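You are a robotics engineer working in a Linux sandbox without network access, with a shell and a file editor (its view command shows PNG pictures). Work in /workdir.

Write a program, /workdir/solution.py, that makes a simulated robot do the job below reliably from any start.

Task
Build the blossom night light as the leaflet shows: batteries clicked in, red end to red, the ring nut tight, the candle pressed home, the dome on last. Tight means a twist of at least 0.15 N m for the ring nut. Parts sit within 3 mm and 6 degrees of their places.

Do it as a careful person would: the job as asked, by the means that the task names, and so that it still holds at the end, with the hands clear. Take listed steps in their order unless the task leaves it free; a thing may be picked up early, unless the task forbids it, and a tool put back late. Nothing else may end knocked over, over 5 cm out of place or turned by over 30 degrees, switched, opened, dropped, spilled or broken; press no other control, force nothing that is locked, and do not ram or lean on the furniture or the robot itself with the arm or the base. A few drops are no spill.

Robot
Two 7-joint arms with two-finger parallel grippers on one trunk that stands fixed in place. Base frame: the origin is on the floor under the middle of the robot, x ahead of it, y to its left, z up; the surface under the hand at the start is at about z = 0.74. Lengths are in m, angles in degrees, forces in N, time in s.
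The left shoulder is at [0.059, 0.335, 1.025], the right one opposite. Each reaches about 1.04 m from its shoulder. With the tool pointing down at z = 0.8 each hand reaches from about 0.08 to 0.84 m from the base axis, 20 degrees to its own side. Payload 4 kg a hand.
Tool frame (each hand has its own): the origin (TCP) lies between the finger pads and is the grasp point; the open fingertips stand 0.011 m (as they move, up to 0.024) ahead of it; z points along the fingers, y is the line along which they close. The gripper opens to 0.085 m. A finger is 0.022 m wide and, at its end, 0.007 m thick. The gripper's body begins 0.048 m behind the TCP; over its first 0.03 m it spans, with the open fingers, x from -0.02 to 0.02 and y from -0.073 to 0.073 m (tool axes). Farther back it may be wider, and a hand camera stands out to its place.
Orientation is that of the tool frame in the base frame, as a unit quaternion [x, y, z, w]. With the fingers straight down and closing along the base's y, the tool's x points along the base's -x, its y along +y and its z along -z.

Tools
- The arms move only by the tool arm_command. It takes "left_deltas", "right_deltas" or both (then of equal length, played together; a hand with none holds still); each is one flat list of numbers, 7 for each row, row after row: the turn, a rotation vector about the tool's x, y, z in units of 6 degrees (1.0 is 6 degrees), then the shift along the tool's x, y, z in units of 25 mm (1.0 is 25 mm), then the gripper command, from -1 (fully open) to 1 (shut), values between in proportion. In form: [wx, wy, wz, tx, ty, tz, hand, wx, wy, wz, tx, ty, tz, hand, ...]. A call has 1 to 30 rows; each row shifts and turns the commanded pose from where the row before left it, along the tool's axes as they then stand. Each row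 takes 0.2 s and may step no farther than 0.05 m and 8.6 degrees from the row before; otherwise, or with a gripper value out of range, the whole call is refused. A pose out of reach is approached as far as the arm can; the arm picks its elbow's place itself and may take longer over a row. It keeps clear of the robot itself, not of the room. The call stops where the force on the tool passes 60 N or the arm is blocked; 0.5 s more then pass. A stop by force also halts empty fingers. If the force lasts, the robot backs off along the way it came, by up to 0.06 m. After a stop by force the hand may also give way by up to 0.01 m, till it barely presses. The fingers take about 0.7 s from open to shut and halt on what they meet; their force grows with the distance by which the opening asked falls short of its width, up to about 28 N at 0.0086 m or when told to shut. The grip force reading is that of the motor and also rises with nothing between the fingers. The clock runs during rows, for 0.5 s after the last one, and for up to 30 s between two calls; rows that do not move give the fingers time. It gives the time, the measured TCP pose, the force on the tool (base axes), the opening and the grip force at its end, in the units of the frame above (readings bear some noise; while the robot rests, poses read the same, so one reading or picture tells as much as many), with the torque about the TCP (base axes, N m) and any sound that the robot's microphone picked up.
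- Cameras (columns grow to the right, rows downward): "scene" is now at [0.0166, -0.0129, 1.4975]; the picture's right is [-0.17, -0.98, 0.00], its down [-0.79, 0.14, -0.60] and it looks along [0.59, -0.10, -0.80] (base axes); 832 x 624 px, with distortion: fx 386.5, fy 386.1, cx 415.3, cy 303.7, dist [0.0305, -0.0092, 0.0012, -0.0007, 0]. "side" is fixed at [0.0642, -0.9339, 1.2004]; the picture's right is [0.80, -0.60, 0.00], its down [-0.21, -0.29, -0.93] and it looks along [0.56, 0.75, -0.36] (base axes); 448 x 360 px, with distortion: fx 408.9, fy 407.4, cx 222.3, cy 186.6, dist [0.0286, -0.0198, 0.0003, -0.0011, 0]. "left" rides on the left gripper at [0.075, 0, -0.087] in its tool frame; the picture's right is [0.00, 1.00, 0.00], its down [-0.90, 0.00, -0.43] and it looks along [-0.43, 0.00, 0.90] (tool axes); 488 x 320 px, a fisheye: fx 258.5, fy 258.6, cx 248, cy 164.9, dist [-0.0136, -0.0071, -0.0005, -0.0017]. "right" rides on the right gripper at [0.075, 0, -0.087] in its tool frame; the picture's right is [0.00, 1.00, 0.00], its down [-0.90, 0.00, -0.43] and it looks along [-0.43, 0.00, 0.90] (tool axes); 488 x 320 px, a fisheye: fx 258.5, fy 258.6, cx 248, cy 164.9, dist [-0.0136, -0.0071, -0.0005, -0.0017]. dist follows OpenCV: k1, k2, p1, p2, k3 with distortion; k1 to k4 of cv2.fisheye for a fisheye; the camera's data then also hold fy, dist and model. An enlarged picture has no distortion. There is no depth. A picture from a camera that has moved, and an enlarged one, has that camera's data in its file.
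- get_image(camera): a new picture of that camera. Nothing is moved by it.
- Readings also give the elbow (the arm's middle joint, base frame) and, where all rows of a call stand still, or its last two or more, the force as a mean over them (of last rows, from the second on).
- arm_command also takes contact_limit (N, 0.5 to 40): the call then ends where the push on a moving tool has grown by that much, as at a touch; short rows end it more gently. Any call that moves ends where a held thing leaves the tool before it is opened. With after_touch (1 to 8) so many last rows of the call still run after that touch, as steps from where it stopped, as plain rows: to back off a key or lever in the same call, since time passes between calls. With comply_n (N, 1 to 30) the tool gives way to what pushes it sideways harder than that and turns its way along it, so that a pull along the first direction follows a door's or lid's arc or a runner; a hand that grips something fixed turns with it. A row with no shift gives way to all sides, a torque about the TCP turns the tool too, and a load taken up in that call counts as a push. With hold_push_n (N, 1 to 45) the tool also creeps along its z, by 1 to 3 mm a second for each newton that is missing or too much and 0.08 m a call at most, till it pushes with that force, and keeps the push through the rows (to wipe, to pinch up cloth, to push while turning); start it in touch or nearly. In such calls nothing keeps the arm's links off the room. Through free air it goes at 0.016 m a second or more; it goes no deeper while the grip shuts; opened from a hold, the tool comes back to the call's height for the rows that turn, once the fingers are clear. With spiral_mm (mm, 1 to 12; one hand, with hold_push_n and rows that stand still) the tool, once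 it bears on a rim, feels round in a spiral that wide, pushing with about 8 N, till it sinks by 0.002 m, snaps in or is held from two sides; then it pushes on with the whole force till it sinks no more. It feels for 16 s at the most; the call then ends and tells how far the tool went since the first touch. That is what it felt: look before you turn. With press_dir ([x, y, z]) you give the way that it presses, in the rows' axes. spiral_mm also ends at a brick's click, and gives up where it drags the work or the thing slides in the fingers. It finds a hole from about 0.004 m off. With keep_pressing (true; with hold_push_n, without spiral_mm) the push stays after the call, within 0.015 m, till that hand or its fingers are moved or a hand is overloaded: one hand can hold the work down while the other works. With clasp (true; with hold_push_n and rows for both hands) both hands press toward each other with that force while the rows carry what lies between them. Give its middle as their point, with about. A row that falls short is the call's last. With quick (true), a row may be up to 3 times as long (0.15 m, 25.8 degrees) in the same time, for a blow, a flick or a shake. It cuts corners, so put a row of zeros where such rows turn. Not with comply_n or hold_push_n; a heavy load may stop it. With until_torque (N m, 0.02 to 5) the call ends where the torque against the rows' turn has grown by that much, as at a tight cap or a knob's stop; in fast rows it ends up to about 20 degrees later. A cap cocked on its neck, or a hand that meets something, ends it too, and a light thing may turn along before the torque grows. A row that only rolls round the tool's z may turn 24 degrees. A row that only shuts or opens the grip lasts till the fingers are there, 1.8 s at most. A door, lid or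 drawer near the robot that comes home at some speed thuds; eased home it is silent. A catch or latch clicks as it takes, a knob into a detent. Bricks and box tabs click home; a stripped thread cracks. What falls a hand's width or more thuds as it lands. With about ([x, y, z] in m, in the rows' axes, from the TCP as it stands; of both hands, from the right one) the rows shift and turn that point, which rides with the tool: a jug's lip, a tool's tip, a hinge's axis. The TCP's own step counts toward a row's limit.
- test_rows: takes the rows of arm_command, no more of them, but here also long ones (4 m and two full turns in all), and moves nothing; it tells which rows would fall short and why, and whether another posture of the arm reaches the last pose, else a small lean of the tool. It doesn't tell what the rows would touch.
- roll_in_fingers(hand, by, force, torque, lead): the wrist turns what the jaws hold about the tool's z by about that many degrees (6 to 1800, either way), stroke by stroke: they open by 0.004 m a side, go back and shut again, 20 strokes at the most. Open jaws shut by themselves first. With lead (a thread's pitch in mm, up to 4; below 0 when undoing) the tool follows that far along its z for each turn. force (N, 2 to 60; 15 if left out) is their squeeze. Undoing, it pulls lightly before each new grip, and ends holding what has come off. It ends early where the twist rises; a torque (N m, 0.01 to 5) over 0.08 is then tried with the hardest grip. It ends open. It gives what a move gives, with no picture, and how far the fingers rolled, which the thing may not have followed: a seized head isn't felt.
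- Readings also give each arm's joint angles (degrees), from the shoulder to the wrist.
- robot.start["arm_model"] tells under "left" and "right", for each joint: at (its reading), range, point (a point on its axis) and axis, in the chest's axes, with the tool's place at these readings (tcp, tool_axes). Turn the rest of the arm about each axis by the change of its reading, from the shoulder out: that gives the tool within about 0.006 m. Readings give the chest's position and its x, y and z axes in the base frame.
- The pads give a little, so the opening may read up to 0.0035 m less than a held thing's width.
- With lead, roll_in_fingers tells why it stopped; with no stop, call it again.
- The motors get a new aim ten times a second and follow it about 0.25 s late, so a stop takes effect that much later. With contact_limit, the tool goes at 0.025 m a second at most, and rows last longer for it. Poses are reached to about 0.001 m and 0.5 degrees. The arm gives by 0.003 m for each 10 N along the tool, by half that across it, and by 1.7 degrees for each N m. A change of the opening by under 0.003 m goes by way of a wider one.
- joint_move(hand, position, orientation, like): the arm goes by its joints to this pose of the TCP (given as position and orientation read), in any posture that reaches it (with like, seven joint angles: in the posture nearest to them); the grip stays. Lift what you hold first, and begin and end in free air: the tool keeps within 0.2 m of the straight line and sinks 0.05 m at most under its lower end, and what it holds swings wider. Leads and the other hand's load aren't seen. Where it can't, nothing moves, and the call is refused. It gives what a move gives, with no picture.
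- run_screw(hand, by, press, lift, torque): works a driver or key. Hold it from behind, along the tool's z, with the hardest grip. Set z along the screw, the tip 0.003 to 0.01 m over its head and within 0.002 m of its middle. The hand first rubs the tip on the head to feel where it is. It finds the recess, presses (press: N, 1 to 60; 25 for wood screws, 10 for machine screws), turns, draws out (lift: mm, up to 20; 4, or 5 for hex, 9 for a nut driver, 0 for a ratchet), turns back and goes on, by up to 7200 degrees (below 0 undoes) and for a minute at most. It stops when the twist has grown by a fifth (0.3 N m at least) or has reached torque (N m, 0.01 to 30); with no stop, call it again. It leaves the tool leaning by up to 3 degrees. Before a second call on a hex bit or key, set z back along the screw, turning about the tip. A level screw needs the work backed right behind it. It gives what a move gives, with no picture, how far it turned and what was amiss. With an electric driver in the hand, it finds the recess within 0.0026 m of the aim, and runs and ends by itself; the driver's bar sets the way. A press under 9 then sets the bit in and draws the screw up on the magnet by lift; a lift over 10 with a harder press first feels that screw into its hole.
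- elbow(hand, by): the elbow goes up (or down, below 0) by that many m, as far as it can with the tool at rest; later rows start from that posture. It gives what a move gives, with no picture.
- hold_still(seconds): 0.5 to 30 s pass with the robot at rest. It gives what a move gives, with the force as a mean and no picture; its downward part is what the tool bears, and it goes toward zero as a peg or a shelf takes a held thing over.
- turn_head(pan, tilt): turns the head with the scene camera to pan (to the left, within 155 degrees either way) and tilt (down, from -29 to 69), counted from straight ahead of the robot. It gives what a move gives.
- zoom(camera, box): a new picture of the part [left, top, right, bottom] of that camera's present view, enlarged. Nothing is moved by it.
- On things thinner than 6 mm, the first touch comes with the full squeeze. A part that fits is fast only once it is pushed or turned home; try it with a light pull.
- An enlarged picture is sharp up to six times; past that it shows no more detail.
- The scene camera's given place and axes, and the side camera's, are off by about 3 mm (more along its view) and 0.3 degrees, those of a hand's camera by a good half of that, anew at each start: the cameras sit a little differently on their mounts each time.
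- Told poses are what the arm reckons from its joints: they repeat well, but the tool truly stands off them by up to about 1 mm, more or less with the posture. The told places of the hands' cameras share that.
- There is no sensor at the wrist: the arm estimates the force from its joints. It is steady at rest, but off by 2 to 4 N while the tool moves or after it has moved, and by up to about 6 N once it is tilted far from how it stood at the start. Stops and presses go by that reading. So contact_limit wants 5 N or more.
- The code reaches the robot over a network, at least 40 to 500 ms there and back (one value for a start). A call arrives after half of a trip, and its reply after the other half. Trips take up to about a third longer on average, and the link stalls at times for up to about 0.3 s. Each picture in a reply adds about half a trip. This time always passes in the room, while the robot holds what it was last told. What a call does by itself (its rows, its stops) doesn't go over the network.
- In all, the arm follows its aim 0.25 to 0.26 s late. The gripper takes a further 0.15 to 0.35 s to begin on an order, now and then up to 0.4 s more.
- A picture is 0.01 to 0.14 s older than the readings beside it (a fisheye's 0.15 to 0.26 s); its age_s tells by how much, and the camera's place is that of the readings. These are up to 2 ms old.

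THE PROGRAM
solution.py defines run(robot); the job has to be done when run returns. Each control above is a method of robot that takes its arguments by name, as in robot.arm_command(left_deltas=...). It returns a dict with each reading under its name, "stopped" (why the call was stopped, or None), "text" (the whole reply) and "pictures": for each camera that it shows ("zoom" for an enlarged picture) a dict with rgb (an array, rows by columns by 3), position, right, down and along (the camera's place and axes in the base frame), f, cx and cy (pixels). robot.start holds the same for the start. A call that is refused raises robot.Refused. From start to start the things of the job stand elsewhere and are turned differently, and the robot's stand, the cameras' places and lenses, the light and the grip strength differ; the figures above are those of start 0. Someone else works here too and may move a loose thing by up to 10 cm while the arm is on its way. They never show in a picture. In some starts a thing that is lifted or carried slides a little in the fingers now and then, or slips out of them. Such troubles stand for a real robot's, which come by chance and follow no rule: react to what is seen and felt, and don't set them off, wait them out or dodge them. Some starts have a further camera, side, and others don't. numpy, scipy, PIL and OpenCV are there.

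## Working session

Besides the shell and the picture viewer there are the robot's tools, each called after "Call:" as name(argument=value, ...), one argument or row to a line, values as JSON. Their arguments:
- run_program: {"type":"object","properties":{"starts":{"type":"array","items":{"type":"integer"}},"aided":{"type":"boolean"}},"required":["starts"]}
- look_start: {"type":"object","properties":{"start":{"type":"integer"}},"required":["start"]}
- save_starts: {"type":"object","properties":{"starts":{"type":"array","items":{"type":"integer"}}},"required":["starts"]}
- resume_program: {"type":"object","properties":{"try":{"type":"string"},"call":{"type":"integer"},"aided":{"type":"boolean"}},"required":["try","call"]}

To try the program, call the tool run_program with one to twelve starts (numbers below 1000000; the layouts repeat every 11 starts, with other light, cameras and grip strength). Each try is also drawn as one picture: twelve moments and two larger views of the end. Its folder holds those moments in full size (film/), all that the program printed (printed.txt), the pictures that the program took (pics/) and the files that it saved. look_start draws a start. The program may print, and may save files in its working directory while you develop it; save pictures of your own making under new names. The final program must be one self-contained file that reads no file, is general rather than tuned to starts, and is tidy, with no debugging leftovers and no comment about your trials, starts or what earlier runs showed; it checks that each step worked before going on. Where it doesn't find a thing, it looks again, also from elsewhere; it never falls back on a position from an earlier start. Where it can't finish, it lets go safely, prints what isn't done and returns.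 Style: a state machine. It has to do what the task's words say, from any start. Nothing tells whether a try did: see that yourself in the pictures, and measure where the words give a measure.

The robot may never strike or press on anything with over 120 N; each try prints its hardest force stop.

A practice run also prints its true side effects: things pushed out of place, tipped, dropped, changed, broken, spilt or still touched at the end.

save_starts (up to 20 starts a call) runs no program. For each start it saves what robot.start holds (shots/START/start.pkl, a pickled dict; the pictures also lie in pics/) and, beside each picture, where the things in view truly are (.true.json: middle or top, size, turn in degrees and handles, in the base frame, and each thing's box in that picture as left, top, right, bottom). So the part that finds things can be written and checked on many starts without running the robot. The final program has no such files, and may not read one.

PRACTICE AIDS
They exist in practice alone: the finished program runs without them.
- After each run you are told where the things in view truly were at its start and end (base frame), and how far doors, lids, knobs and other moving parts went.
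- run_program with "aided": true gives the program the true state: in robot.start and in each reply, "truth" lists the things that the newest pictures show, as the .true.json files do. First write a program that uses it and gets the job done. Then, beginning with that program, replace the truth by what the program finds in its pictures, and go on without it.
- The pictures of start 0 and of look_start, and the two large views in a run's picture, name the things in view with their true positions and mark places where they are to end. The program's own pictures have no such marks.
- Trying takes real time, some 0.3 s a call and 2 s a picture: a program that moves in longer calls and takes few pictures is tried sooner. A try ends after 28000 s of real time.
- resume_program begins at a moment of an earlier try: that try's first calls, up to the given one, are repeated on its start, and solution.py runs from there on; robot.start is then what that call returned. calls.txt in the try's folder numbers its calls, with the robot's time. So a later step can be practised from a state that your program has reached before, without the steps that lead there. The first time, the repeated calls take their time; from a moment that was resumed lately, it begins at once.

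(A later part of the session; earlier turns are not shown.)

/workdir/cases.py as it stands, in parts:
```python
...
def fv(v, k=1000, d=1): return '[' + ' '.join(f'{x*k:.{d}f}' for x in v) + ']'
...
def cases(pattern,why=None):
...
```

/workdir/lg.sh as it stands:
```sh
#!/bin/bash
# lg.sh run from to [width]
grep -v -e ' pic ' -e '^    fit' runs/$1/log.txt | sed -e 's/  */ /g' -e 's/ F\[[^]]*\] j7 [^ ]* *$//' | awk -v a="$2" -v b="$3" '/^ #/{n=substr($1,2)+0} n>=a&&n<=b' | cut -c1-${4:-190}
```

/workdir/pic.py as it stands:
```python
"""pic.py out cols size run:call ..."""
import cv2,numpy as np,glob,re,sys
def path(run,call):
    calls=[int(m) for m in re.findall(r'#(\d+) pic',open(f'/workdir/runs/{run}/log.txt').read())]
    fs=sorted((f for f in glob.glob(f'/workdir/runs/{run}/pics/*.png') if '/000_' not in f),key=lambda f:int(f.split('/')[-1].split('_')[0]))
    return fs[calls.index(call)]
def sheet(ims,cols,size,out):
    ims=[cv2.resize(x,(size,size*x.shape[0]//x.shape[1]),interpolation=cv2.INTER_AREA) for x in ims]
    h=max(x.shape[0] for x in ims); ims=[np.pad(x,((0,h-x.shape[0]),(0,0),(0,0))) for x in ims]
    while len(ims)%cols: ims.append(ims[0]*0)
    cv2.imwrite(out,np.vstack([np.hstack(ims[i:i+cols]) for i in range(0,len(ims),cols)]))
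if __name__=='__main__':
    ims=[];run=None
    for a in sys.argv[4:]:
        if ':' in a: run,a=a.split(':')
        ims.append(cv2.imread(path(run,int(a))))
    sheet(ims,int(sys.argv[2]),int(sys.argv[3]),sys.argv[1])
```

Call:
run_program(
  starts=[91,92,93,94,95,96,97,98,99,100,101,102],
)

```text
start 91: the program ran to its end; ended at 840 s after 539 calls; force stops 0; side effects: none; picture: runs/029_start91/film.png
truly, at the start (base frame, m): lamp base middle [0.644, -0.201, 0.772], turned -86.0 degrees; deck middle [0.524, -0.431, 0.751], turned 63.0 degrees; leaf pick middle [0.748, 0.24, 0.762], turned 59.0 degrees; blossom pick middle [0.677, 0.215, 0.766], turned 166.0 degrees; leaf pick middle [0.83, 0.06, 0.762], turned -18.0 degrees; blossom pick middle [0.403, 0.129, 0.766], turned -173.0 degrees; leaf pick middle [0.496, -0.142, 0.762], turned -4.0 degrees; blossom pick middle [0.717, -0.344, 0.766], turned -33.0 degrees; leaf pick middle [0.424, -0.1, 0.762], turned 97.0 degrees; blossom pick middle [0.437, -0.215, 0.766], turned -79.0 degrees; dome middle [0.745, -0.475, 0.817], turned -90.0 degrees; battery middle [0.783, -0.005, 0.747], turned -163.0 degrees; battery middle [0.625, 0.243, 0.747], turned 3.0 degrees; ring nut middle [0.559, 0.207, 0.745], turned -130.0 degrees; electric candle middle [0.565, 0.135, 0.791], turned 90.0 degrees; cell rest middle [0.565, 0.045, 0.75], turned -90.0 degrees
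truly, at the end (base frame, m): lamp base middle [0.646, -0.195, 0.772], turned -102.0 degrees; deck middle [0.647, -0.195, 0.781], turned -102.0 degrees; leaf pick middle [0.7, -0.206, 0.792], turned 19.0 degrees; blossom pick middle [0.675, -0.237, 0.796], turned 167.0 degrees; leaf pick middle [0.594, -0.184, 0.792], turned -45.0 degrees; blossom pick middle [0.605, -0.223, 0.796], turned 179.0 degrees; leaf pick middle [0.636, -0.248, 0.792], turned -31.0 degrees; blossom pick middle [0.62, -0.153, 0.796], turned -48.0 degrees; leaf pick middle [0.658, -0.142, 0.792], turned 72.0 degrees; blossom pick middle [0.69, -0.167, 0.796], turned -44.0 degrees; dome middle [0.646, -0.195, 0.847], turned -60.0 degrees; battery middle [0.654, -0.16, 0.762], turned -103.0 degrees; battery middle [0.639, -0.231, 0.761], turned -103.0 degrees; ring nut middle [0.646, -0.195, 0.797], turned 138.0 degrees; electric candle middle [0.645, -0.195, 0.836], turned 48.0 degrees; teal t-shirt middle [0.743, -0.72, 0.772], its own corners (two of the hem, then the upper outer ends) [[0.664, -0.725, 0.741], [0.736, -0.716, 0.741], [0.793, -0.819, 0.741], [0.689, -0.644, 0.741]], the middle of its top edge [0.827, -0.743, 0.745], 20% lying open
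While clicking in the batteries: the battery left the fingers
While planting the blossoms: the yellow left the fingers
While planting the blossoms: the yellow left the fingers
The night light is built.
robot time 840 calls 539 pics 189

start 92: the program ran to its end; ended at 820 s after 489 calls; force stops 0; side effects: none; picture: runs/029_start92/film.png
truly, at the start (base frame, m): lamp base middle [0.575, -0.2, 0.772], turned -90.0 degrees; deck middle [0.449, -0.403, 0.751], turned -171.0 degrees; leaf pick middle [0.779, 0.203, 0.762], turned 18.0 degrees; blossom pick middle [0.755, 0.121, 0.766], turned 43.0 degrees; leaf pick middle [0.616, 0.013, 0.77], turned -90.0 degrees; blossom pick middle [0.595, 0.229, 0.766], turned -61.0 degrees; leaf pick middle [0.437, -0.126, 0.762], turned 162.0 degrees; blossom pick middle [0.719, -0.157, 0.766], turned -148.0 degrees; leaf pick middle [0.702, -0.258, 0.762], turned 81.0 degrees; blossom pick middle [0.416, 0.169, 0.766], turned 49.0 degrees; dome middle [0.682, -0.453, 0.817], turned -98.0 degrees; battery middle [0.409, 0.026, 0.747], turned 15.0 degrees; battery middle [0.847, 0.043, 0.747], turned 108.0 degrees; ring nut middle [0.375, -0.183, 0.745], turned 156.0 degrees; electric candle middle [0.536, 0.141, 0.791], turned 88.0 degrees; cell rest middle [0.533, 0.051, 0.75], turned -92.0 degrees
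truly, at the end (base frame, m): lamp base middle [0.578, -0.195, 0.772], turned -109.0 degrees; deck middle [0.578, -0.194, 0.781], turned -109.0 degrees; leaf pick middle [0.63, -0.211, 0.792], turned 13.0 degrees; blossom pick middle [0.6, -0.24, 0.796], turned -150.0 degrees; leaf pick middle [0.528, -0.177, 0.792], turned -79.0 degrees; blossom pick middle [0.533, -0.216, 0.796], turned -47.0 degrees; leaf pick middle [0.596, -0.143, 0.792], turned 142.0 degrees; blossom pick middle [0.556, -0.15, 0.796], turned 161.0 degrees; leaf pick middle [0.56, -0.246, 0.792], turned 93.0 degrees; blossom pick middle [0.624, -0.172, 0.796], turned 49.0 degrees; dome middle [0.579, -0.193, 0.847], turned -68.0 degrees; battery middle [0.566, -0.229, 0.761], turned -108.0 degrees; battery middle [0.59, -0.161, 0.761], turned -109.0 degrees; ring nut middle [0.578, -0.195, 0.797], turned 94.0 degrees; electric candle middle [0.58, -0.194, 0.836], turned 82.0 degrees; teal t-shirt middle [0.693, -0.72, 0.772], its own corners (two of the hem, then the upper outer ends) [[0.614, -0.725, 0.741], [0.686, -0.716, 0.741], [0.743, -0.819, 0.741], [0.639, -0.644, 0.741]], the middle of its top edge [0.777, -0.743, 0.745], 20% lying open
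While planting the blossoms: the fingers did not close on the yellow
While planting the blossoms: the yellow left the fingers
The night light is built.
robot time 820 calls 489 pics 176

start 93: the program ran to its end; ended at 860 s after 503 calls; force stops 0; side effects: none; picture: runs/029_start93/film.png
truly, at the start (base frame, m): lamp base middle [0.582, -0.102, 0.772], turned -90.0 degrees; deck middle [0.472, -0.342, 0.751], turned 54.0 degrees; leaf pick middle [0.734, 0.159, 0.762], turned 48.0 degrees; blossom pick middle [0.554, 0.335, 0.766], turned 5.0 degrees; leaf pick middle [0.416, 0.073, 0.762], turned 28.0 degrees; blossom pick middle [0.783, 0.219, 0.766], turned 90.0 degrees; leaf pick middle [0.737, 0.008, 0.762], turned 94.0 degrees; blossom pick middle [0.727, -0.119, 0.766], turned -126.0 degrees; leaf pick middle [0.365, 0.337, 0.762], turned -16.0 degrees; blossom pick middle [0.639, 0.268, 0.751], turned 79.0 degrees; dome middle [0.693, -0.41, 0.817], turned -97.0 degrees; battery middle [0.842, 0.296, 0.747], turned -56.0 degrees; battery middle [0.414, 0.262, 0.747], turned -40.0 degrees; ring nut middle [0.423, 0.185, 0.745], turned -161.0 degrees; electric candle middle [0.515, 0.235, 0.791], turned 90.0 degrees; cell rest middle [0.515, 0.145, 0.75], turned -90.0 degrees
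truly, at the end (base frame, m): lamp base middle [0.583, -0.108, 0.772], turned -103.0 degrees; deck middle [0.583, -0.109, 0.781], turned -103.0 degrees; leaf pick middle [0.57, -0.162, 0.792], turned 42.0 degrees; blossom pick middle [0.61, -0.152, 0.796], turned 149.0 degrees; leaf pick middle [0.595, -0.056, 0.792], turned -11.0 degrees; blossom pick middle [0.539, -0.136, 0.796], turned -88.0 degrees; leaf pick middle [0.53, -0.097, 0.792], turned 78.0 degrees; blossom pick middle [0.556, -0.067, 0.796], turned -105.0 degrees; leaf pick middle [0.635, -0.121, 0.792], turned 73.0 degrees; blossom pick middle [0.625, -0.082, 0.796], turned -172.0 degrees; dome middle [0.583, -0.11, 0.847], turned -67.0 degrees; battery middle [0.574, -0.143, 0.761], turned -102.0 degrees; battery middle [0.591, -0.073, 0.761], turned -103.0 degrees; ring nut middle [0.583, -0.108, 0.797], turned 152.0 degrees; electric candle middle [0.583, -0.109, 0.835], turned 75.0 degrees; teal t-shirt middle [0.693, -0.62, 0.772], its own corners (two of the hem, then the upper outer ends) [[0.614, -0.625, 0.741], [0.686, -0.616, 0.741], [0.743, -0.719, 0.741], [0.638, -0.544, 0.741]], the middle of its top edge [0.777, -0.643, 0.745], 20% lying open
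While planting the leaves: the leaf left the fingers
While planting the blossoms: the fingers did not close on the yellow
The night light is built.
robot time 860 calls 503 pics 177

start 94: the program ran to its end; ended at 755 s after 475 calls; force stops 0; side effects: none; picture: runs/029_start94/film.png
truly, at the start (base frame, m): lamp base middle [0.617, -0.096, 0.772], turned -91.0 degrees; deck middle [0.537, -0.389, 0.751], turned -72.0 degrees; leaf pick middle [0.638, 0.211, 0.762], turned -135.0 degrees; blossom pick middle [0.767, 0.294, 0.766], turned 146.0 degrees; leaf pick middle [0.481, -0.057, 0.762], turned 13.0 degrees; blossom pick middle [0.751, -0.018, 0.766], turned -31.0 degrees; leaf pick middle [0.777, 0.162, 0.762], turned -85.0 degrees; blossom pick middle [0.843, 0.17, 0.766], turned 39.0 degrees; leaf pick middle [0.695, -0.231, 0.762], turned -49.0 degrees; blossom pick middle [0.423, 0.117, 0.766], turned 147.0 degrees; dome middle [0.737, -0.364, 0.817], turned -87.0 degrees; battery middle [0.54, 0.036, 0.753], turned 64.0 degrees; battery middle [0.584, 0.327, 0.747], turned 105.0 degrees; ring nut middle [0.475, 0.297, 0.745], turned 153.0 degrees; electric candle middle [0.559, 0.225, 0.791], turned 90.0 degrees; cell rest middle [0.559, 0.135, 0.75], turned -90.0 degrees
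truly, at the end (base frame, m): lamp base middle [0.62, -0.096, 0.772], turned -105.0 degrees; deck middle [0.62, -0.096, 0.781], turned -105.0 degrees; leaf pick middle [0.607, -0.148, 0.792], turned -48.0 degrees; blossom pick middle [0.646, -0.14, 0.796], turned -32.0 degrees; leaf pick middle [0.568, -0.082, 0.792], turned 10.0 degrees; blossom pick middle [0.577, -0.121, 0.796], turned -52.0 degrees; leaf pick middle [0.672, -0.11, 0.792], turned -108.0 degrees; blossom pick middle [0.594, -0.052, 0.796], turned 77.0 degrees; leaf pick middle [0.634, -0.044, 0.792], turned -34.0 degrees; blossom pick middle [0.664, -0.07, 0.796], turned 168.0 degrees; dome middle [0.621, -0.096, 0.847], turned -56.0 degrees; battery middle [0.61, -0.131, 0.761], turned -105.0 degrees; battery middle [0.629, -0.061, 0.761], turned -105.0 degrees; ring nut middle [0.62, -0.096, 0.797], turned 121.0 degrees; electric candle middle [0.62, -0.096, 0.835], turned 45.0 degrees; teal t-shirt middle [0.743, -0.621, 0.772], its own corners (two of the hem, then the upper outer ends) [[0.664, -0.625, 0.741], [0.736, -0.617, 0.741], [0.792, -0.719, 0.741], [0.688, -0.544, 0.741]], the middle of its top edge [0.827, -0.643, 0.745], 20% lying open
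While setting the deck on the base: the deck left the fingers
While setting the ring nut on the post: the fingers did not close on the nut
The night light is built.
robot time 755 calls 475 pics 170

start 95: the program ran to its end; ended at 738 s after 428 calls; force stops 0; side effects: none; picture: runs/029_start95/film.png
truly, at the start (base frame, m): lamp base middle [0.576, -0.187, 0.772], turned -93.0 degrees; deck middle [0.487, -0.429, 0.751], turned 4.0 degrees; leaf pick middle [0.502, 0.204, 0.762], turned 139.0 degrees; blossom pick middle [0.716, -0.055, 0.766], turned -57.0 degrees; leaf pick middle [0.596, 0.261, 0.762], turned 29.0 degrees; blossom pick middle [0.727, -0.212, 0.766], turned -127.0 degrees; leaf pick middle [0.732, -0.346, 0.762], turned 82.0 degrees; blossom pick middle [0.421, 0.017, 0.766], turned -142.0 degrees; leaf pick middle [0.337, 0.148, 0.762], turned -162.0 degrees; blossom pick middle [0.678, 0.194, 0.766], turned 118.0 degrees; dome middle [0.693, -0.513, 0.817], turned -89.0 degrees; battery middle [0.852, 0.066, 0.747], turned -22.0 degrees; battery middle [0.794, 0.085, 0.747], turned -153.0 degrees; ring nut middle [0.403, -0.293, 0.745], turned -176.0 degrees; electric candle middle [0.515, 0.135, 0.791], turned 90.0 degrees; cell rest middle [0.515, 0.045, 0.75], turned -90.0 degrees
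truly, at the end (base frame, m): lamp base middle [0.58, -0.179, 0.772], turned -115.0 degrees; deck middle [0.58, -0.179, 0.781], turned -115.0 degrees; leaf pick middle [0.531, -0.156, 0.792], turned -170.0 degrees; blossom pick middle [0.598, -0.226, 0.796], turned 27.0 degrees; leaf pick middle [0.629, -0.202, 0.792], turned -139.0 degrees; blossom pick middle [0.628, -0.161, 0.796], turned -79.0 degrees; leaf pick middle [0.558, -0.228, 0.792], turned 105.0 degrees; blossom pick middle [0.563, -0.131, 0.796], turned 12.0 degrees; leaf pick middle [0.603, -0.13, 0.792], turned 171.0 degrees; blossom pick middle [0.533, -0.195, 0.796], turned 120.0 degrees; dome middle [0.581, -0.177, 0.847], turned -44.0 degrees; battery middle [0.564, -0.212, 0.761], turned -116.0 degrees; battery middle [0.595, -0.147, 0.761], turned -116.0 degrees; ring nut middle [0.58, -0.179, 0.797], turned 138.0 degrees; electric candle middle [0.578, -0.179, 0.836], turned 61.0 degrees; teal t-shirt middle [0.693, -0.72, 0.772], its own corners (two of the hem, then the upper outer ends) [[0.614, -0.725, 0.741], [0.686, -0.716, 0.741], [0.743, -0.819, 0.741], [0.639, -0.644, 0.741]], the middle of its top edge [0.777, -0.743, 0.745], 20% lying open
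The night light is built.
robot time 738 calls 428 pics 154

start 96: the program ran to its end; ended at 750 s after 458 calls; force stops 0; side effects: none; picture: runs/029_start96/film.png
truly, at the start (base frame, m): lamp base middle [0.625, -0.1, 0.772], turned -90.0 degrees; deck middle [0.507, -0.336, 0.751], turned -159.0 degrees; leaf pick middle [0.664, 0.359, 0.762], turned 38.0 degrees; blossom pick middle [0.753, 0.244, 0.766], turned -20.0 degrees; leaf pick middle [0.451, -0.093, 0.762], turned 19.0 degrees; blossom pick middle [0.761, -0.037, 0.766], turned 28.0 degrees; leaf pick middle [0.716, -0.23, 0.762], turned -89.0 degrees; blossom pick middle [0.665, 0.051, 0.774], turned -87.0 degrees; leaf pick middle [0.559, 0.322, 0.762], turned -58.0 degrees; blossom pick middle [0.424, 0.191, 0.766], turned -105.0 degrees; dome middle [0.736, -0.376, 0.817], turned -90.0 degrees; battery middle [0.476, 0.299, 0.747], turned 130.0 degrees; battery middle [0.489, 0.086, 0.747], turned -50.0 degrees; ring nut middle [0.816, 0.171, 0.745], turned 171.0 degrees; electric candle middle [0.567, 0.221, 0.791], turned 89.0 degrees; cell rest middle [0.566, 0.131, 0.75], turned -91.0 degrees
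truly, at the end (base frame, m): lamp base middle [0.623, -0.099, 0.772], turned -106.0 degrees; deck middle [0.624, -0.099, 0.781], turned -105.0 degrees; leaf pick middle [0.675, -0.113, 0.792], turned -136.0 degrees; blossom pick middle [0.649, -0.142, 0.796], turned -176.0 degrees; leaf pick middle [0.638, -0.047, 0.792], turned -6.0 degrees; blossom pick middle [0.581, -0.124, 0.796], turned 5.0 degrees; leaf pick middle [0.61, -0.151, 0.792], turned -78.0 degrees; blossom pick middle [0.599, -0.056, 0.796], turned -156.0 degrees; leaf pick middle [0.571, -0.086, 0.792], turned -85.0 degrees; blossom pick middle [0.667, -0.074, 0.796], turned -84.0 degrees; dome middle [0.624, -0.1, 0.847], turned -60.0 degrees; battery middle [0.633, -0.064, 0.761], turned -105.0 degrees; battery middle [0.614, -0.133, 0.761], turned -107.0 degrees; ring nut middle [0.623, -0.099, 0.797], turned 47.0 degrees; electric candle middle [0.623, -0.1, 0.835], turned 75.0 degrees; teal t-shirt middle [0.743, -0.62, 0.772], its own corners (two of the hem, then the upper outer ends) [[0.664, -0.625, 0.741], [0.736, -0.616, 0.741], [0.793, -0.719, 0.741], [0.688, -0.544, 0.741]], the middle of its top edge [0.827, -0.643, 0.745], 20% lying open
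While setting the ring nut on the post: the fingers did not close on the nut
The night light is built.
robot time 750 calls 458 pics 166

start 97: the program ran to its end; ended at 1654 s after 921 calls; force stops 0; side effects: light blossom on the floor; picture: runs/029_start97/film.png
truly, at the start (base frame, m): lamp base middle [0.695, -0.136, 0.772], turned -3.0 degrees; deck middle [0.451, -0.207, 0.751], turned 81.0 degrees; leaf pick middle [0.828, 0.128, 0.762], turned -76.0 degrees; blossom pick middle [0.923, 0.204, 0.766], turned 140.0 degrees; leaf pick middle [0.693, 0.29, 0.762], turned -115.0 degrees; blossom pick middle [0.594, 0.331, 0.766], turned 103.0 degrees; leaf pick middle [0.433, 0.192, 0.762], turned 150.0 degrees; blossom pick middle [0.44, 0.087, 0.766], turned 96.0 degrees; leaf pick middle [0.785, 0.193, 0.762], turned 116.0 degrees; blossom pick middle [0.461, -0.061, 0.766], turned -83.0 degrees; dome middle [0.65, -0.461, 0.817], turned 0.0 degrees; battery middle [0.578, 0.09, 0.753], turned -163.0 degrees; battery middle [0.607, 0.252, 0.747], turned -116.0 degrees; ring nut middle [0.556, -0.078, 0.745], turned -162.0 degrees; electric candle middle [0.584, 0.184, 0.791], turned 84.0 degrees; cell rest middle [0.575, 0.095, 0.75], turned -96.0 degrees
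truly, at the end (base frame, m): lamp base middle [0.697, -0.131, 0.772], turned -23.0 degrees; deck middle [0.698, -0.131, 0.781], turned -24.0 degrees; leaf pick middle [0.648, -0.109, 0.792], turned -119.0 degrees; blossom pick middle [0.651, -0.149, 0.796], turned 100.0 degrees; leaf pick middle [0.747, -0.152, 0.792], turned -85.0 degrees; blossom pick middle [0.717, -0.177, 0.796], turned -118.0 degrees; leaf pick middle [0.676, -0.18, 0.792], turned 108.0 degrees; blossom pick middle [0.067, 0.669, 0.026], turned -145.0 degrees; leaf pick middle [0.72, -0.08, 0.792], turned 77.0 degrees; blossom pick middle [0.679, -0.084, 0.796], turned -77.0 degrees; dome middle [0.65, -0.461, 0.817], turned 0.0 degrees; battery middle [0.664, -0.116, 0.761], turned -24.0 degrees; battery middle [0.73, -0.145, 0.761], turned -23.0 degrees; ring nut middle [0.697, -0.131, 0.797], turned 152.0 degrees; electric candle middle [0.696, -0.131, 0.835], turned 69.0 degrees; teal t-shirt middle [0.743, -0.67, 0.772], its own corners (two of the hem, then the upper outer ends) [[0.664, -0.675, 0.741], [0.736, -0.666, 0.741], [0.793, -0.769, 0.741], [0.689, -0.594, 0.741]], the middle of its top edge [0.827, -0.693, 0.745], 20% lying open
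While planting the leaves: the fingers did not close on the leaf
While planting the blossoms: the fingers did not close on the pink
While planting the blossoms: the fingers did not close on the yellow
While planting the blossoms: the pink left the fingers
While planting the blossoms: no pink is to be seen
While planting the blossoms: no pink is to be seen
While planting the blossoms: no pink is to be seen
While planting the blossoms: no pink is to be seen
While planting the blossoms: no pink is to be seen
While planting the blossoms: no pink is to be seen
While planting the blossoms: no pink is to be seen
While planting the blossoms: no pink is to be seen
While planting the blossoms: no pink is to be seen
Not done: planting the blossoms, checking the picks, setting the dome on.
robot time 1654 calls 921 pics 396

start 98: the program ran to its end; ended at 781 s after 502 calls; force stops 0; side effects: none; picture: runs/029_start98/film.png
truly, at the start (base frame, m): lamp base middle [0.593, -0.13, 0.772], turned -88.0 degrees; deck middle [0.451, -0.379, 0.751], turned 154.0 degrees; leaf pick middle [0.668, 0.331, 0.762], turned -4.0 degrees; blossom pick middle [0.522, 0.298, 0.766], turned 83.0 degrees; leaf pick middle [0.713, 0.262, 0.749], turned 118.0 degrees; blossom pick middle [0.731, -0.07, 0.766], turned 11.0 degrees; leaf pick middle [0.668, -0.288, 0.762], turned 67.0 degrees; blossom pick middle [0.603, -0.266, 0.766], turned 86.0 degrees; leaf pick middle [0.426, 0.225, 0.762], turned -155.0 degrees; blossom pick middle [0.607, 0.154, 0.774], turned -91.0 degrees; dome middle [0.766, -0.413, 0.817], turned -93.0 degrees; battery middle [0.763, 0.331, 0.747], turned 136.0 degrees; battery middle [0.883, 0.237, 0.747], turned 35.0 degrees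; ring nut middle [0.395, 0.087, 0.745], turned -66.0 degrees; electric candle middle [0.515, 0.235, 0.791], turned 90.0 degrees; cell rest middle [0.515, 0.145, 0.75], turned -90.0 degrees
truly, at the end (base frame, m): lamp base middle [0.597, -0.129, 0.772], turned -109.0 degrees; deck middle [0.598, -0.129, 0.781], turned -109.0 degrees; leaf pick middle [0.547, -0.111, 0.792], turned -38.0 degrees; blossom pick middle [0.621, -0.174, 0.796], turned -141.0 degrees; leaf pick middle [0.649, -0.146, 0.792], turned 138.0 degrees; blossom pick middle [0.553, -0.15, 0.796], turned 5.0 degrees; leaf pick middle [0.615, -0.078, 0.792], turned 88.0 degrees; blossom pick middle [0.576, -0.083, 0.796], turned 19.0 degrees; leaf pick middle [0.581, -0.179, 0.792], turned 174.0 degrees; blossom pick middle [0.643, -0.106, 0.796], turned -151.0 degrees; dome middle [0.597, -0.129, 0.847], turned -63.0 degrees; battery middle [0.609, -0.095, 0.761], turned -109.0 degrees; battery middle [0.586, -0.163, 0.761], turned -110.0 degrees; ring nut middle [0.597, -0.129, 0.797], turned -130.0 degrees; electric candle middle [0.597, -0.129, 0.835], turned 82.0 degrees; teal t-shirt middle [0.693, -0.62, 0.772], its own corners (two of the hem, then the upper outer ends) [[0.614, -0.625, 0.741], [0.686, -0.616, 0.741], [0.743, -0.719, 0.741], [0.638, -0.544, 0.741]], the middle of its top edge [0.777, -0.643, 0.745], 20% lying open
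The night light is built.
robot time 781 calls 502 pics 163

start 99: the program ran to its end; ended at 680 s after 431 calls; force stops 0; side effects: none; picture: runs/029_start99/film.png
truly, at the start (base frame, m): lamp base middle [0.643, -0.197, 0.772], turned -91.0 degrees; deck middle [0.467, -0.4, 0.751], turned 83.0 degrees; leaf pick middle [0.363, 0.161, 0.762], turned -103.0 degrees; blossom pick middle [0.628, 0.257, 0.766], turned 108.0 degrees; leaf pick middle [0.776, 0.053, 0.762], turned -121.0 degrees; blossom pick middle [0.717, 0.017, 0.751], turned -122.0 degrees; leaf pick middle [0.466, -0.228, 0.762], turned 78.0 degrees; blossom pick middle [0.476, -0.149, 0.766], turned -148.0 degrees; leaf pick middle [0.664, 0.086, 0.77], turned -91.0 degrees; blossom pick middle [0.48, 0.257, 0.766], turned 114.0 degrees; dome middle [0.655, -0.491, 0.817], turned -95.0 degrees; battery middle [0.45, -0.065, 0.747], turned -19.0 degrees; battery middle [0.388, 0.077, 0.747], turned -126.0 degrees; ring nut middle [0.729, 0.112, 0.745], turned 120.0 degrees; electric candle middle [0.517, 0.121, 0.791], turned 89.0 degrees; cell rest middle [0.516, 0.031, 0.75], turned -91.0 degrees
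truly, at the end (base frame, m): lamp base middle [0.64, -0.201, 0.772], turned -104.0 degrees; deck middle [0.64, -0.201, 0.781], turned -103.0 degrees; leaf pick middle [0.628, -0.253, 0.792], turned -160.0 degrees; blossom pick middle [0.667, -0.244, 0.796], turned 103.0 degrees; leaf pick middle [0.692, -0.213, 0.792], turned -2.0 degrees; blossom pick middle [0.683, -0.175, 0.796], turned 88.0 degrees; leaf pick middle [0.652, -0.148, 0.792], turned 63.0 degrees; blossom pick middle [0.613, -0.158, 0.796], turned -103.0 degrees; leaf pick middle [0.587, -0.189, 0.792], turned -93.0 degrees; blossom pick middle [0.596, -0.228, 0.796], turned 83.0 degrees; dome middle [0.641, -0.201, 0.847], turned -64.0 degrees; battery middle [0.649, -0.166, 0.761], turned 76.0 degrees; battery middle [0.631, -0.236, 0.761], turned -104.0 degrees; ring nut middle [0.64, -0.201, 0.797], turned -13.0 degrees; electric candle middle [0.64, -0.2, 0.835], turned 59.0 degrees; teal t-shirt middle [0.693, -0.72, 0.772], its own corners (two of the hem, then the upper outer ends) [[0.614, -0.725, 0.741], [0.686, -0.716, 0.741], [0.743, -0.819, 0.741], [0.639, -0.644, 0.741]], the middle of its top edge [0.777, -0.743, 0.745], 20% lying open
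The night light is built.
robot time 680 calls 431 pics 156

start 100: the program ran to its end; ended at 907 s after 502 calls; force stops 0; side effects: none; picture: runs/029_start100/film.png
truly, at the start (base frame, m): lamp base middle [0.582, -0.044, 0.772], turned -88.0 degrees; deck middle [0.47, -0.293, 0.751], turned 163.0 degrees; leaf pick middle [0.773, 0.285, 0.762], turned 170.0 degrees; blossom pick middle [0.616, 0.1, 0.774], turned 43.0 degrees; leaf pick middle [0.719, 0.045, 0.762], turned -7.0 degrees; blossom pick middle [0.438, 0.367, 0.766], turned 118.0 degrees; leaf pick middle [0.723, -0.134, 0.762], turned 28.0 degrees; blossom pick middle [0.827, 0.226, 0.766], turned 166.0 degrees; leaf pick middle [0.684, 0.227, 0.77], turned -90.0 degrees; blossom pick middle [0.627, 0.4, 0.766], turned 102.0 degrees; dome middle [0.694, -0.363, 0.817], turned -84.0 degrees; battery middle [0.406, 0.07, 0.747], turned -144.0 degrees; battery middle [0.379, 0.283, 0.747], turned -5.0 degrees; ring nut middle [0.515, 0.173, 0.751], turned -29.0 degrees; electric candle middle [0.515, 0.285, 0.791], turned 90.0 degrees; cell rest middle [0.515, 0.195, 0.75], turned -90.0 degrees
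truly, at the end (base frame, m): lamp base middle [0.584, -0.044, 0.772], turned -103.0 degrees; deck middle [0.584, -0.044, 0.781], turned -103.0 degrees; leaf pick middle [0.637, -0.055, 0.792], turned 155.0 degrees; blossom pick middle [0.557, -0.002, 0.796], turned 148.0 degrees; leaf pick middle [0.572, -0.096, 0.792], turned -25.0 degrees; blossom pick middle [0.542, -0.07, 0.796], turned 33.0 degrees; leaf pick middle [0.596, 0.009, 0.792], turned 59.0 degrees; blossom pick middle [0.612, -0.087, 0.796], turned -94.0 degrees; leaf pick middle [0.532, -0.032, 0.792], turned -124.0 degrees; blossom pick middle [0.627, -0.016, 0.796], turned -101.0 degrees; dome middle [0.585, -0.044, 0.847], turned -54.0 degrees; battery middle [0.592, -0.009, 0.762], turned -104.0 degrees; battery middle [0.576, -0.079, 0.761], turned -103.0 degrees; ring nut middle [0.584, -0.044, 0.797], turned -57.0 degrees; electric candle middle [0.583, -0.043, 0.836], turned 76.0 degrees; teal t-shirt middle [0.693, -0.571, 0.772], its own corners (two of the hem, then the upper outer ends) [[0.614, -0.575, 0.741], [0.686, -0.567, 0.741], [0.742, -0.669, 0.741], [0.638, -0.494, 0.741]], the middle of its top edge [0.777, -0.593, 0.745], 20% lying open
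While clicking in the batteries: the battery does not click in
While clicking in the batteries: the battery does not click in
The night light is built.
robot time 906 calls 502 pics 185

start 101: the program ran to its end; ended at 668 s after 425 calls; force stops 0; side effects: none; picture: runs/029_start101/film.png
truly, at the start (base frame, m): lamp base middle [0.575, -0.2, 0.772], turned -90.0 degrees; deck middle [0.54, -0.413, 0.751], turned -85.0 degrees; leaf pick middle [0.814, 0.156, 0.762], turned 165.0 degrees; blossom pick middle [0.597, 0.237, 0.766], turned -19.0 degrees; leaf pick middle [0.718, -0.047, 0.762], turned -176.0 degrees; blossom pick middle [0.473, 0.249, 0.766], turned -137.0 degrees; leaf pick middle [0.421, -0.1, 0.762], turned 155.0 degrees; blossom pick middle [0.326, -0.117, 0.766], turned 74.0 degrees; leaf pick middle [0.736, 0.241, 0.762], turned -8.0 degrees; blossom pick middle [0.564, 0.039, 0.753], turned -167.0 degrees; dome middle [0.72, -0.508, 0.817], turned -80.0 degrees; battery middle [0.42, 0.111, 0.747], turned -24.0 degrees; battery middle [0.425, -0.213, 0.747], turned 38.0 degrees; ring nut middle [0.406, 0.065, 0.745], turned -174.0 degrees; electric candle middle [0.515, 0.135, 0.791], turned 90.0 degrees; cell rest middle [0.515, 0.045, 0.75], turned -90.0 degrees
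truly, at the end (base frame, m): lamp base middle [0.573, -0.201, 0.772], turned -106.0 degrees; deck middle [0.573, -0.202, 0.781], turned -105.0 degrees; leaf pick middle [0.625, -0.216, 0.792], turned 135.0 degrees; blossom pick middle [0.597, -0.246, 0.796], turned 151.0 degrees; leaf pick middle [0.52, -0.187, 0.792], turned -157.0 degrees; blossom pick middle [0.529, -0.228, 0.796], turned -158.0 degrees; leaf pick middle [0.558, -0.254, 0.792], turned 55.0 degrees; blossom pick middle [0.548, -0.159, 0.796], turned -67.0 degrees; leaf pick middle [0.587, -0.15, 0.792], turned 139.0 degrees; blossom pick middle [0.617, -0.177, 0.796], turned 140.0 degrees; dome middle [0.573, -0.202, 0.847], turned -36.0 degrees; battery middle [0.582, -0.167, 0.761], turned 75.0 degrees; battery middle [0.563, -0.236, 0.761], turned -106.0 degrees; ring nut middle [0.573, -0.201, 0.797], turned 125.0 degrees; electric candle middle [0.573, -0.202, 0.835], turned 61.0 degrees; teal t-shirt middle [0.693, -0.72, 0.772], its own corners (two of the hem, then the upper outer ends) [[0.614, -0.725, 0.741], [0.686, -0.716, 0.741], [0.743, -0.819, 0.741], [0.639, -0.644, 0.741]], the middle of its top edge [0.777, -0.743, 0.745], 20% lying open
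While planting the leaves: the fingers did not close on the leaf
The night light is built.
robot time 668 calls 425 pics 157

start 102: the program ran to its end; ended at 710 s after 453 calls; force stops 0; side effects: none; picture: runs/029_start102/film.png
truly, at the start (base frame, m): lamp base middle [0.644, -0.201, 0.772], turned -86.0 degrees; deck middle [0.524, -0.431, 0.751], turned 63.0 degrees; leaf pick middle [0.748, 0.24, 0.762], turned 59.0 degrees; blossom pick middle [0.677, 0.215, 0.766], turned 166.0 degrees; leaf pick middle [0.83, 0.06, 0.762], turned -18.0 degrees; blossom pick middle [0.403, 0.129, 0.766], turned -173.0 degrees; leaf pick middle [0.496, -0.142, 0.762], turned -4.0 degrees; blossom pick middle [0.717, -0.344, 0.766], turned -33.0 degrees; leaf pick middle [0.424, -0.1, 0.762], turned 97.0 degrees; blossom pick middle [0.437, -0.215, 0.766], turned -79.0 degrees; dome middle [0.745, -0.475, 0.817], turned -90.0 degrees; battery middle [0.783, -0.005, 0.747], turned -163.0 degrees; battery middle [0.625, 0.243, 0.747], turned 3.0 degrees; ring nut middle [0.559, 0.207, 0.745], turned -130.0 degrees; electric candle middle [0.565, 0.135, 0.791], turned 90.0 degrees; cell rest middle [0.565, 0.045, 0.75], turned -90.0 degrees
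truly, at the end (base frame, m): lamp base middle [0.645, -0.21, 0.772], turned -104.0 degrees; deck middle [0.645, -0.21, 0.781], turned -104.0 degrees; leaf pick middle [0.698, -0.223, 0.792], turned -10.0 degrees; blossom pick middle [0.671, -0.253, 0.796], turned 161.0 degrees; leaf pick middle [0.593, -0.197, 0.792], turned -44.0 degrees; blossom pick middle [0.602, -0.237, 0.796], turned -54.0 degrees; leaf pick middle [0.632, -0.263, 0.792], turned -28.0 degrees; blossom pick middle [0.619, -0.167, 0.796], turned -93.0 degrees; leaf pick middle [0.658, -0.158, 0.792], turned 67.0 degrees; blossom pick middle [0.689, -0.184, 0.796], turned -154.0 degrees; dome middle [0.645, -0.211, 0.847], turned -60.0 degrees; battery middle [0.653, -0.175, 0.761], turned -103.0 degrees; battery middle [0.636, -0.245, 0.761], turned -105.0 degrees; ring nut middle [0.645, -0.21, 0.797], turned 138.0 degrees; electric candle middle [0.644, -0.21, 0.835], turned 60.0 degrees; teal t-shirt middle [0.743, -0.72, 0.772], its own corners (two of the hem, then the upper outer ends) [[0.664, -0.725, 0.741], [0.736, -0.716, 0.741], [0.793, -0.819, 0.741], [0.689, -0.644, 0.741]], the middle of its top edge [0.827, -0.743, 0.745], 20% lying open
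The night light is built.
robot time 710 calls 453 pics 159
```

```bash
cd /workdir; grep -n '!!!' runs/029_start97/log.txt | head -5; n=$(grep -n -m1 'pink left the' runs/029_start97/log.txt | cut -d: -f1); sed -n "$((n-42)),$((n+6))p" runs/029_start97/log.txt | grep -v -e ' pic ' -e '   fit ' | cut -c1-190; echo; grep -n '!!!' runs/029_start100/log.txt
```

```text
521:!!! Hitch('the fingers did not close on the leaf')
754:!!! Hitch('the fingers did not close on the pink')
818:!!! Hitch('the fingers did not close on the yellow')
972:!!! Hitch('the pink left the fingers')
1096:!!! Hitch('no pink is to be seen')
  #482 832s r6 [521.2 80.4 838.4] f135 l48 op84.8 F[-2 0 -2] j7 3,89,88/116  
measure 0s pink [498.7 98.6 765.0] y180.0 t180.0 h0
plan pink [499 99 790] t180 right c15.3 w12 take f135 l48 -> room  f-0 l37 4s
  #484 838s r3 [505.2 91.3 822.1] f135 l48 op21.5 F[-1 -0 -1] j7 2,90,86/117  
  #485 840s r2 [504.8 92.1 786.2] f136 l48 op21.5 F[-1 -1 -0] j7 3,92,88/119 cont8 
  #486 842s r1 [504.8 92.1 786.3] f136 l48 op11.5 F[-1 -1 -1] j7 3,92,88/119  
load True pink [498.4 98.5 764.9] y-179.7 t179.6 h-14 in [-9.7 0.0 21.0] [-42.6 0.0] 
  #488 844s r5 [505.3 92.0 831.8] f136 l48 op11.5 F[-1 -1 -2] j7 3,89,86/117  
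  #489 848s r14 [470.1 10.2 803.1] f0 l37 op11.5 F[0 -1 -0] j7 31,70,-26/-36  
load True pink [449.4 10.5 794.7] y86.4 t93.6 h180 in [-11.5 -0.3 19.2] [-43.5 -0.1] 
  #491 850s r2 [470.9 10.1 779.2] f0 l36 op11.5 F[1 -1 0] j7 31,71,-25/-36 cont10 
  #492 851s r3 [471.8 10.0 772.1] f0 l36 op11.5 F[2 -0 3] j7 31,72,-25/-36 cont6 
  #493 853s r1 [471.1 9.8 770.2] f0 l36 op18.5 F[1 -1 -1] j7 31,71,-25/-36  
  #494 854s r5 [470.9 9.6 820.1] f0 l35 op18.5 F[-0 -0 -1] j7 31,67,-26/-37  
plan pink [474 10 746] t70 left c11.1 w40 take f-0 l32 -> lamp ('pick', 4) f102 l38 3s
  #495 864s r22 [431.0 -668.8 951.0] f-40 l0 op18.0 F[-2 1 -0] j7 -26,32,15/-15  
  #496 869s l21 [407.5 10.7 826.5] f-73 l32 op85.3 F[-0 -1 1] j7 42,37,-64/-64  
  #498 871s l6 [409.8 9.9 828.7] f0 l32 op85.3 F[1 -3 1] j7 73,34,-119/-134  
measure 0s pink [456.8 8.9 751.4] y165.0 t70.0 h165
plan pink [480 3 743] t70 left c11.4 w40 take f-15 l32 -> lamp ('pick', 4) f102 l38 3s
  #500 876s l5 [430.5 15.7 803.4] f-15 l32 op54.5 F[-0 -1 0] j7 90,48,-109/-133  
  #501 878s l2 [429.9 16.0 768.6] f-15 l32 op54.5 F[1 -1 1] j7 91,57,-106/-143 cont8 
  #502 880s l1 [429.8 16.0 768.7] f-15 l32 op40.8 F[2 -0 1] j7 91,57,-106/-143  
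load True pink [457.0 9.2 751.4] y166.0 t70.1 h166 in [14.6 -0.7 29.5] [-35.3 0.9] 
  #504 882s l5 [429.0 16.9 813.2] f-15 l32 op40.8 F[-2 1 -1] j7 89,45,-110/-132  
  #505 885s l11 [428.8 15.9 1020.2] f-15 l32 op40.8 F[2 -0 1] j7 46,10,-60/-78  
  #506 888s l0 [555.0 350.9 1025.5] f17 l18 op0.0 F[-1 3 -1] j7 1,15,-22/-42 handleft posi[0.42724391551148766, 0.6757080011365265, 1.0472052104822436] like[-38.0, 27.0, 9.0, 71.0, -4.0, 82.
  #507 894s l22 [739.3 -112.4 868.8] f101 l38 op0.0 F[2 2 -1] j7 21,66,-108/-116  heard: thud
!!! Hitch('the pink left the fingers')
=== recover at 894s call 507
  #508 895s l1 [739.2 -112.4 867.9] f101 l38 op8.0 F[2 2 1] j7 21,66,-108/-116  
  #509 897s l5 [738.9 -112.7 928.0] f101 l38 op8.0 F[2 1 -1] j7 22,63,-112/-120  
  #510 902s l20 [432.5 670.5 947.7] f40 l0 op8.0 F[-0 0 1] j7 -41,31,4/-14  
  #511 904s l1 [428.6 670.6 948.6] f40 l0 op8.0 F[1 2 1] j7 -41,31,4/-14  

172:!!! Hitch('the battery does not click in')
237:!!! Hitch('the battery does not click in')
```

```bash
cd /workdir && python3 - <<'E'
from cases import *
for c in cases('029_start97'):
    if 480<=c.call<=505 and c.cam=='left': print(c.call,c.arms['left_joint angles'],c.arms['left_elbow'],fv(c.tool.p))
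# how often is an arm tangled at pictures
for run in sorted(glob.glob('runs/02[89]*')):
    o=[]
    for c in cases(run[5:]):
        if c.cam=='scene': continue
        j=c.arms[c.cam+'_joint angles']
        if abs(j[0])>110 or j[1]<0 or j[5]<0: o.append((c.call,bool(c.held),[round(x) for x in j]))
    if o: print(run,o)
E
grep -c 'like\[' runs/02[89]*/log.txt | tr '\n' ' '; ./lg.sh 029_start100 52 80 170
```

```text
497 [42.1, 37.0, -24.9, 120.2, 83.2, 42.4, -63.6] [0.2499, 0.1661, 1.3621] [407.5 10.7 826.5]
499 [73.0, 34.4, 18.2, 121.0, 63.5, 19.0, -119.1] [0.1359, 0.1031, 1.371] [409.8 9.9 828.7]
503 [90.6, 56.6, 58.0, 128.0, 58.0, -27.7, -105.6] [0.0651, -0.0241, 1.2518] [429.8 16.0 768.7]
runs/029_start92 [(399, True, [68, 48, 36, 105, 8, -7, 136]), (400, True, [68, 48, 36, 105, 8, -7, 136]), (406, True, [71, 56, 40, 108, 4, -17, 133])]
runs/029_start97 [(503, True, [91, 57, 58, 128, 58, -28, -106])]
runs/028_start79/log.txt:0 runs/028_start80/log.txt:0 runs/028_start81/log.txt:0 runs/028_start82/log.txt:0 runs/028_start83/log.txt:0 runs/028_start84/log.txt:0 runs/028_start85/log.txt:0 runs/028_start86/log.txt:0 runs/028_start87/log.txt:0 runs/028_start88/log.txt:0 runs/028_start89/log.txt:1 runs/028_start90/log.txt:0 runs/029_start100/log.txt:0 runs/029_start101/log.txt:0 runs/029_start102/log.txt:0 runs/029_start91/log.txt:0 runs/029_start92/log.txt:1 runs/029_start93/log.txt:0 runs/029_start94/log.txt:0 runs/029_start95/log.txt:0 runs/029_start96/log.txt:0 runs/029_start97/log.txt:1 runs/029_start98/log.txt:1 runs/029_start99/log.txt:0  #52 106s l4 [379.7 280.5 802.2] f-95 l8 op27.9
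 #53 109s l2 [379.8 280.6 766.7] f-94 l8 op27.9 F[1 1 0] j7 16,34,54/21 cont8 
 #54 110s l1 [379.9 280.5 767.1] f-94 l8 op14.1
load True battery [380.0 282.5 747.2] y30.1 t89.7 h85 in [0.9 0.2 20.0] [-56.7 -0.7] 
 #56 113s l5 [379.8 280.4 812.0] f-94 l8 op14.1
 #57 117s l19 [582.7 -82.8 841.1] f-179 l14 op14.1
lamp 0s base [583.5 -43.1 772.0] y-88.5 t0.0 h0 | 
load True battery [589.0 -78.3 821.7] y93.7 t90.3 h2 in [-3.7 0.2 20.6] [-56.7 -0.8] 
 #60 121s l3 [577.9 -83.4 796.4] f-180 l14 op14.1 F[1 0 0] j7 37,67,120/121 cont10 
 #61 123s l7 [578.8 -83.4 789.9] f-180 l14 op14.1 F[-0 -0 -0] j7 37,67,120/121 cont12 stopped in row 6 (left hand): the force on the tool changed by as much as was asked;
 #62 126s l8 [580.3 -83.4 780.8] f-179 l15 op14.1 F[-3 5 18] j7 37,68,119/120 hold20 
 #63 128s l5 [577.7 -82.5 805.1] f-179 l15 op14.1
 #64 130s l4 [577.5 -84.7 840.7] f-179 l15 op14.1
lamp 0s base [580.7 -43.7 772.0] y-89.1 t0.0 h0 | 
load True battery [585.6 -79.9 823.5] y155.2 t111.0 h6 in [-5.6 0.7 18.7] [-49.8 -1.0] 
 #67 133s l6 [567.4 -83.7 833.7] f175 l32 op14.1
lamp 0s base [580.7 -44.1 772.0] y-90.7 t0.0 h0 | 
load True battery [580.7 -80.0 819.0] y90.4 t90.0 h1 in [-4.2 0.4 19.7] [-49.9 -1.0] 
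 #70 137s l3 [567.0 -83.0 791.4] f174 l32 op14.1 F[-0 0 -1] j7 46,57,95/91 cont10 
 #71 138s l6 [567.1 -83.1 789.8] f174 l32 op14.1 F[0 -0 0] j7 46,57,95/91 cont12 stopped in row 5 (left hand): the force on the tool changed by as much as was asked; the 
 #72 140s l5 [566.6 -82.6 831.0] f174 l32 op14.1
 #73 142s l3 [566.5 -84.5 834.7] f174 l32 op14.1
lamp 0s base [580.7 -44.0 772.0] y-90.1 t0.0 h0 | 
load True battery [579.6 -81.2 820.2] y62.0 t83.9 h-2 in [-4.0 0.2 19.4] [-52.6 -0.6] 
 #76 146s l3 [570.3 -83.3 793.9] f175 l26 op14.1 F[1 0 -2] j7 43,59,103/101 cont10 
 #77 148s l7 [570.7 -84.0 784.7] f175 l26 op14.1 F[1 0 -3] j7 43,60,104/102 cont12 stopped in row 7 (left hand): the force on the tool changed by as much as was asked; th
 #78 151s l8 [571.7 -84.7 781.9] f176 l26 op14.1 F[-2 4 20] j7 43,60,103/101 hold20 
 #79 153s l5 [570.0 -83.5 805.3] f176 l26 op14.1
!!! Hitch('the battery does not click in')
=== recover at 153s call 79
 #80 154s l5 [570.0 -83.8 866.3] f176 l26 op14.1
```

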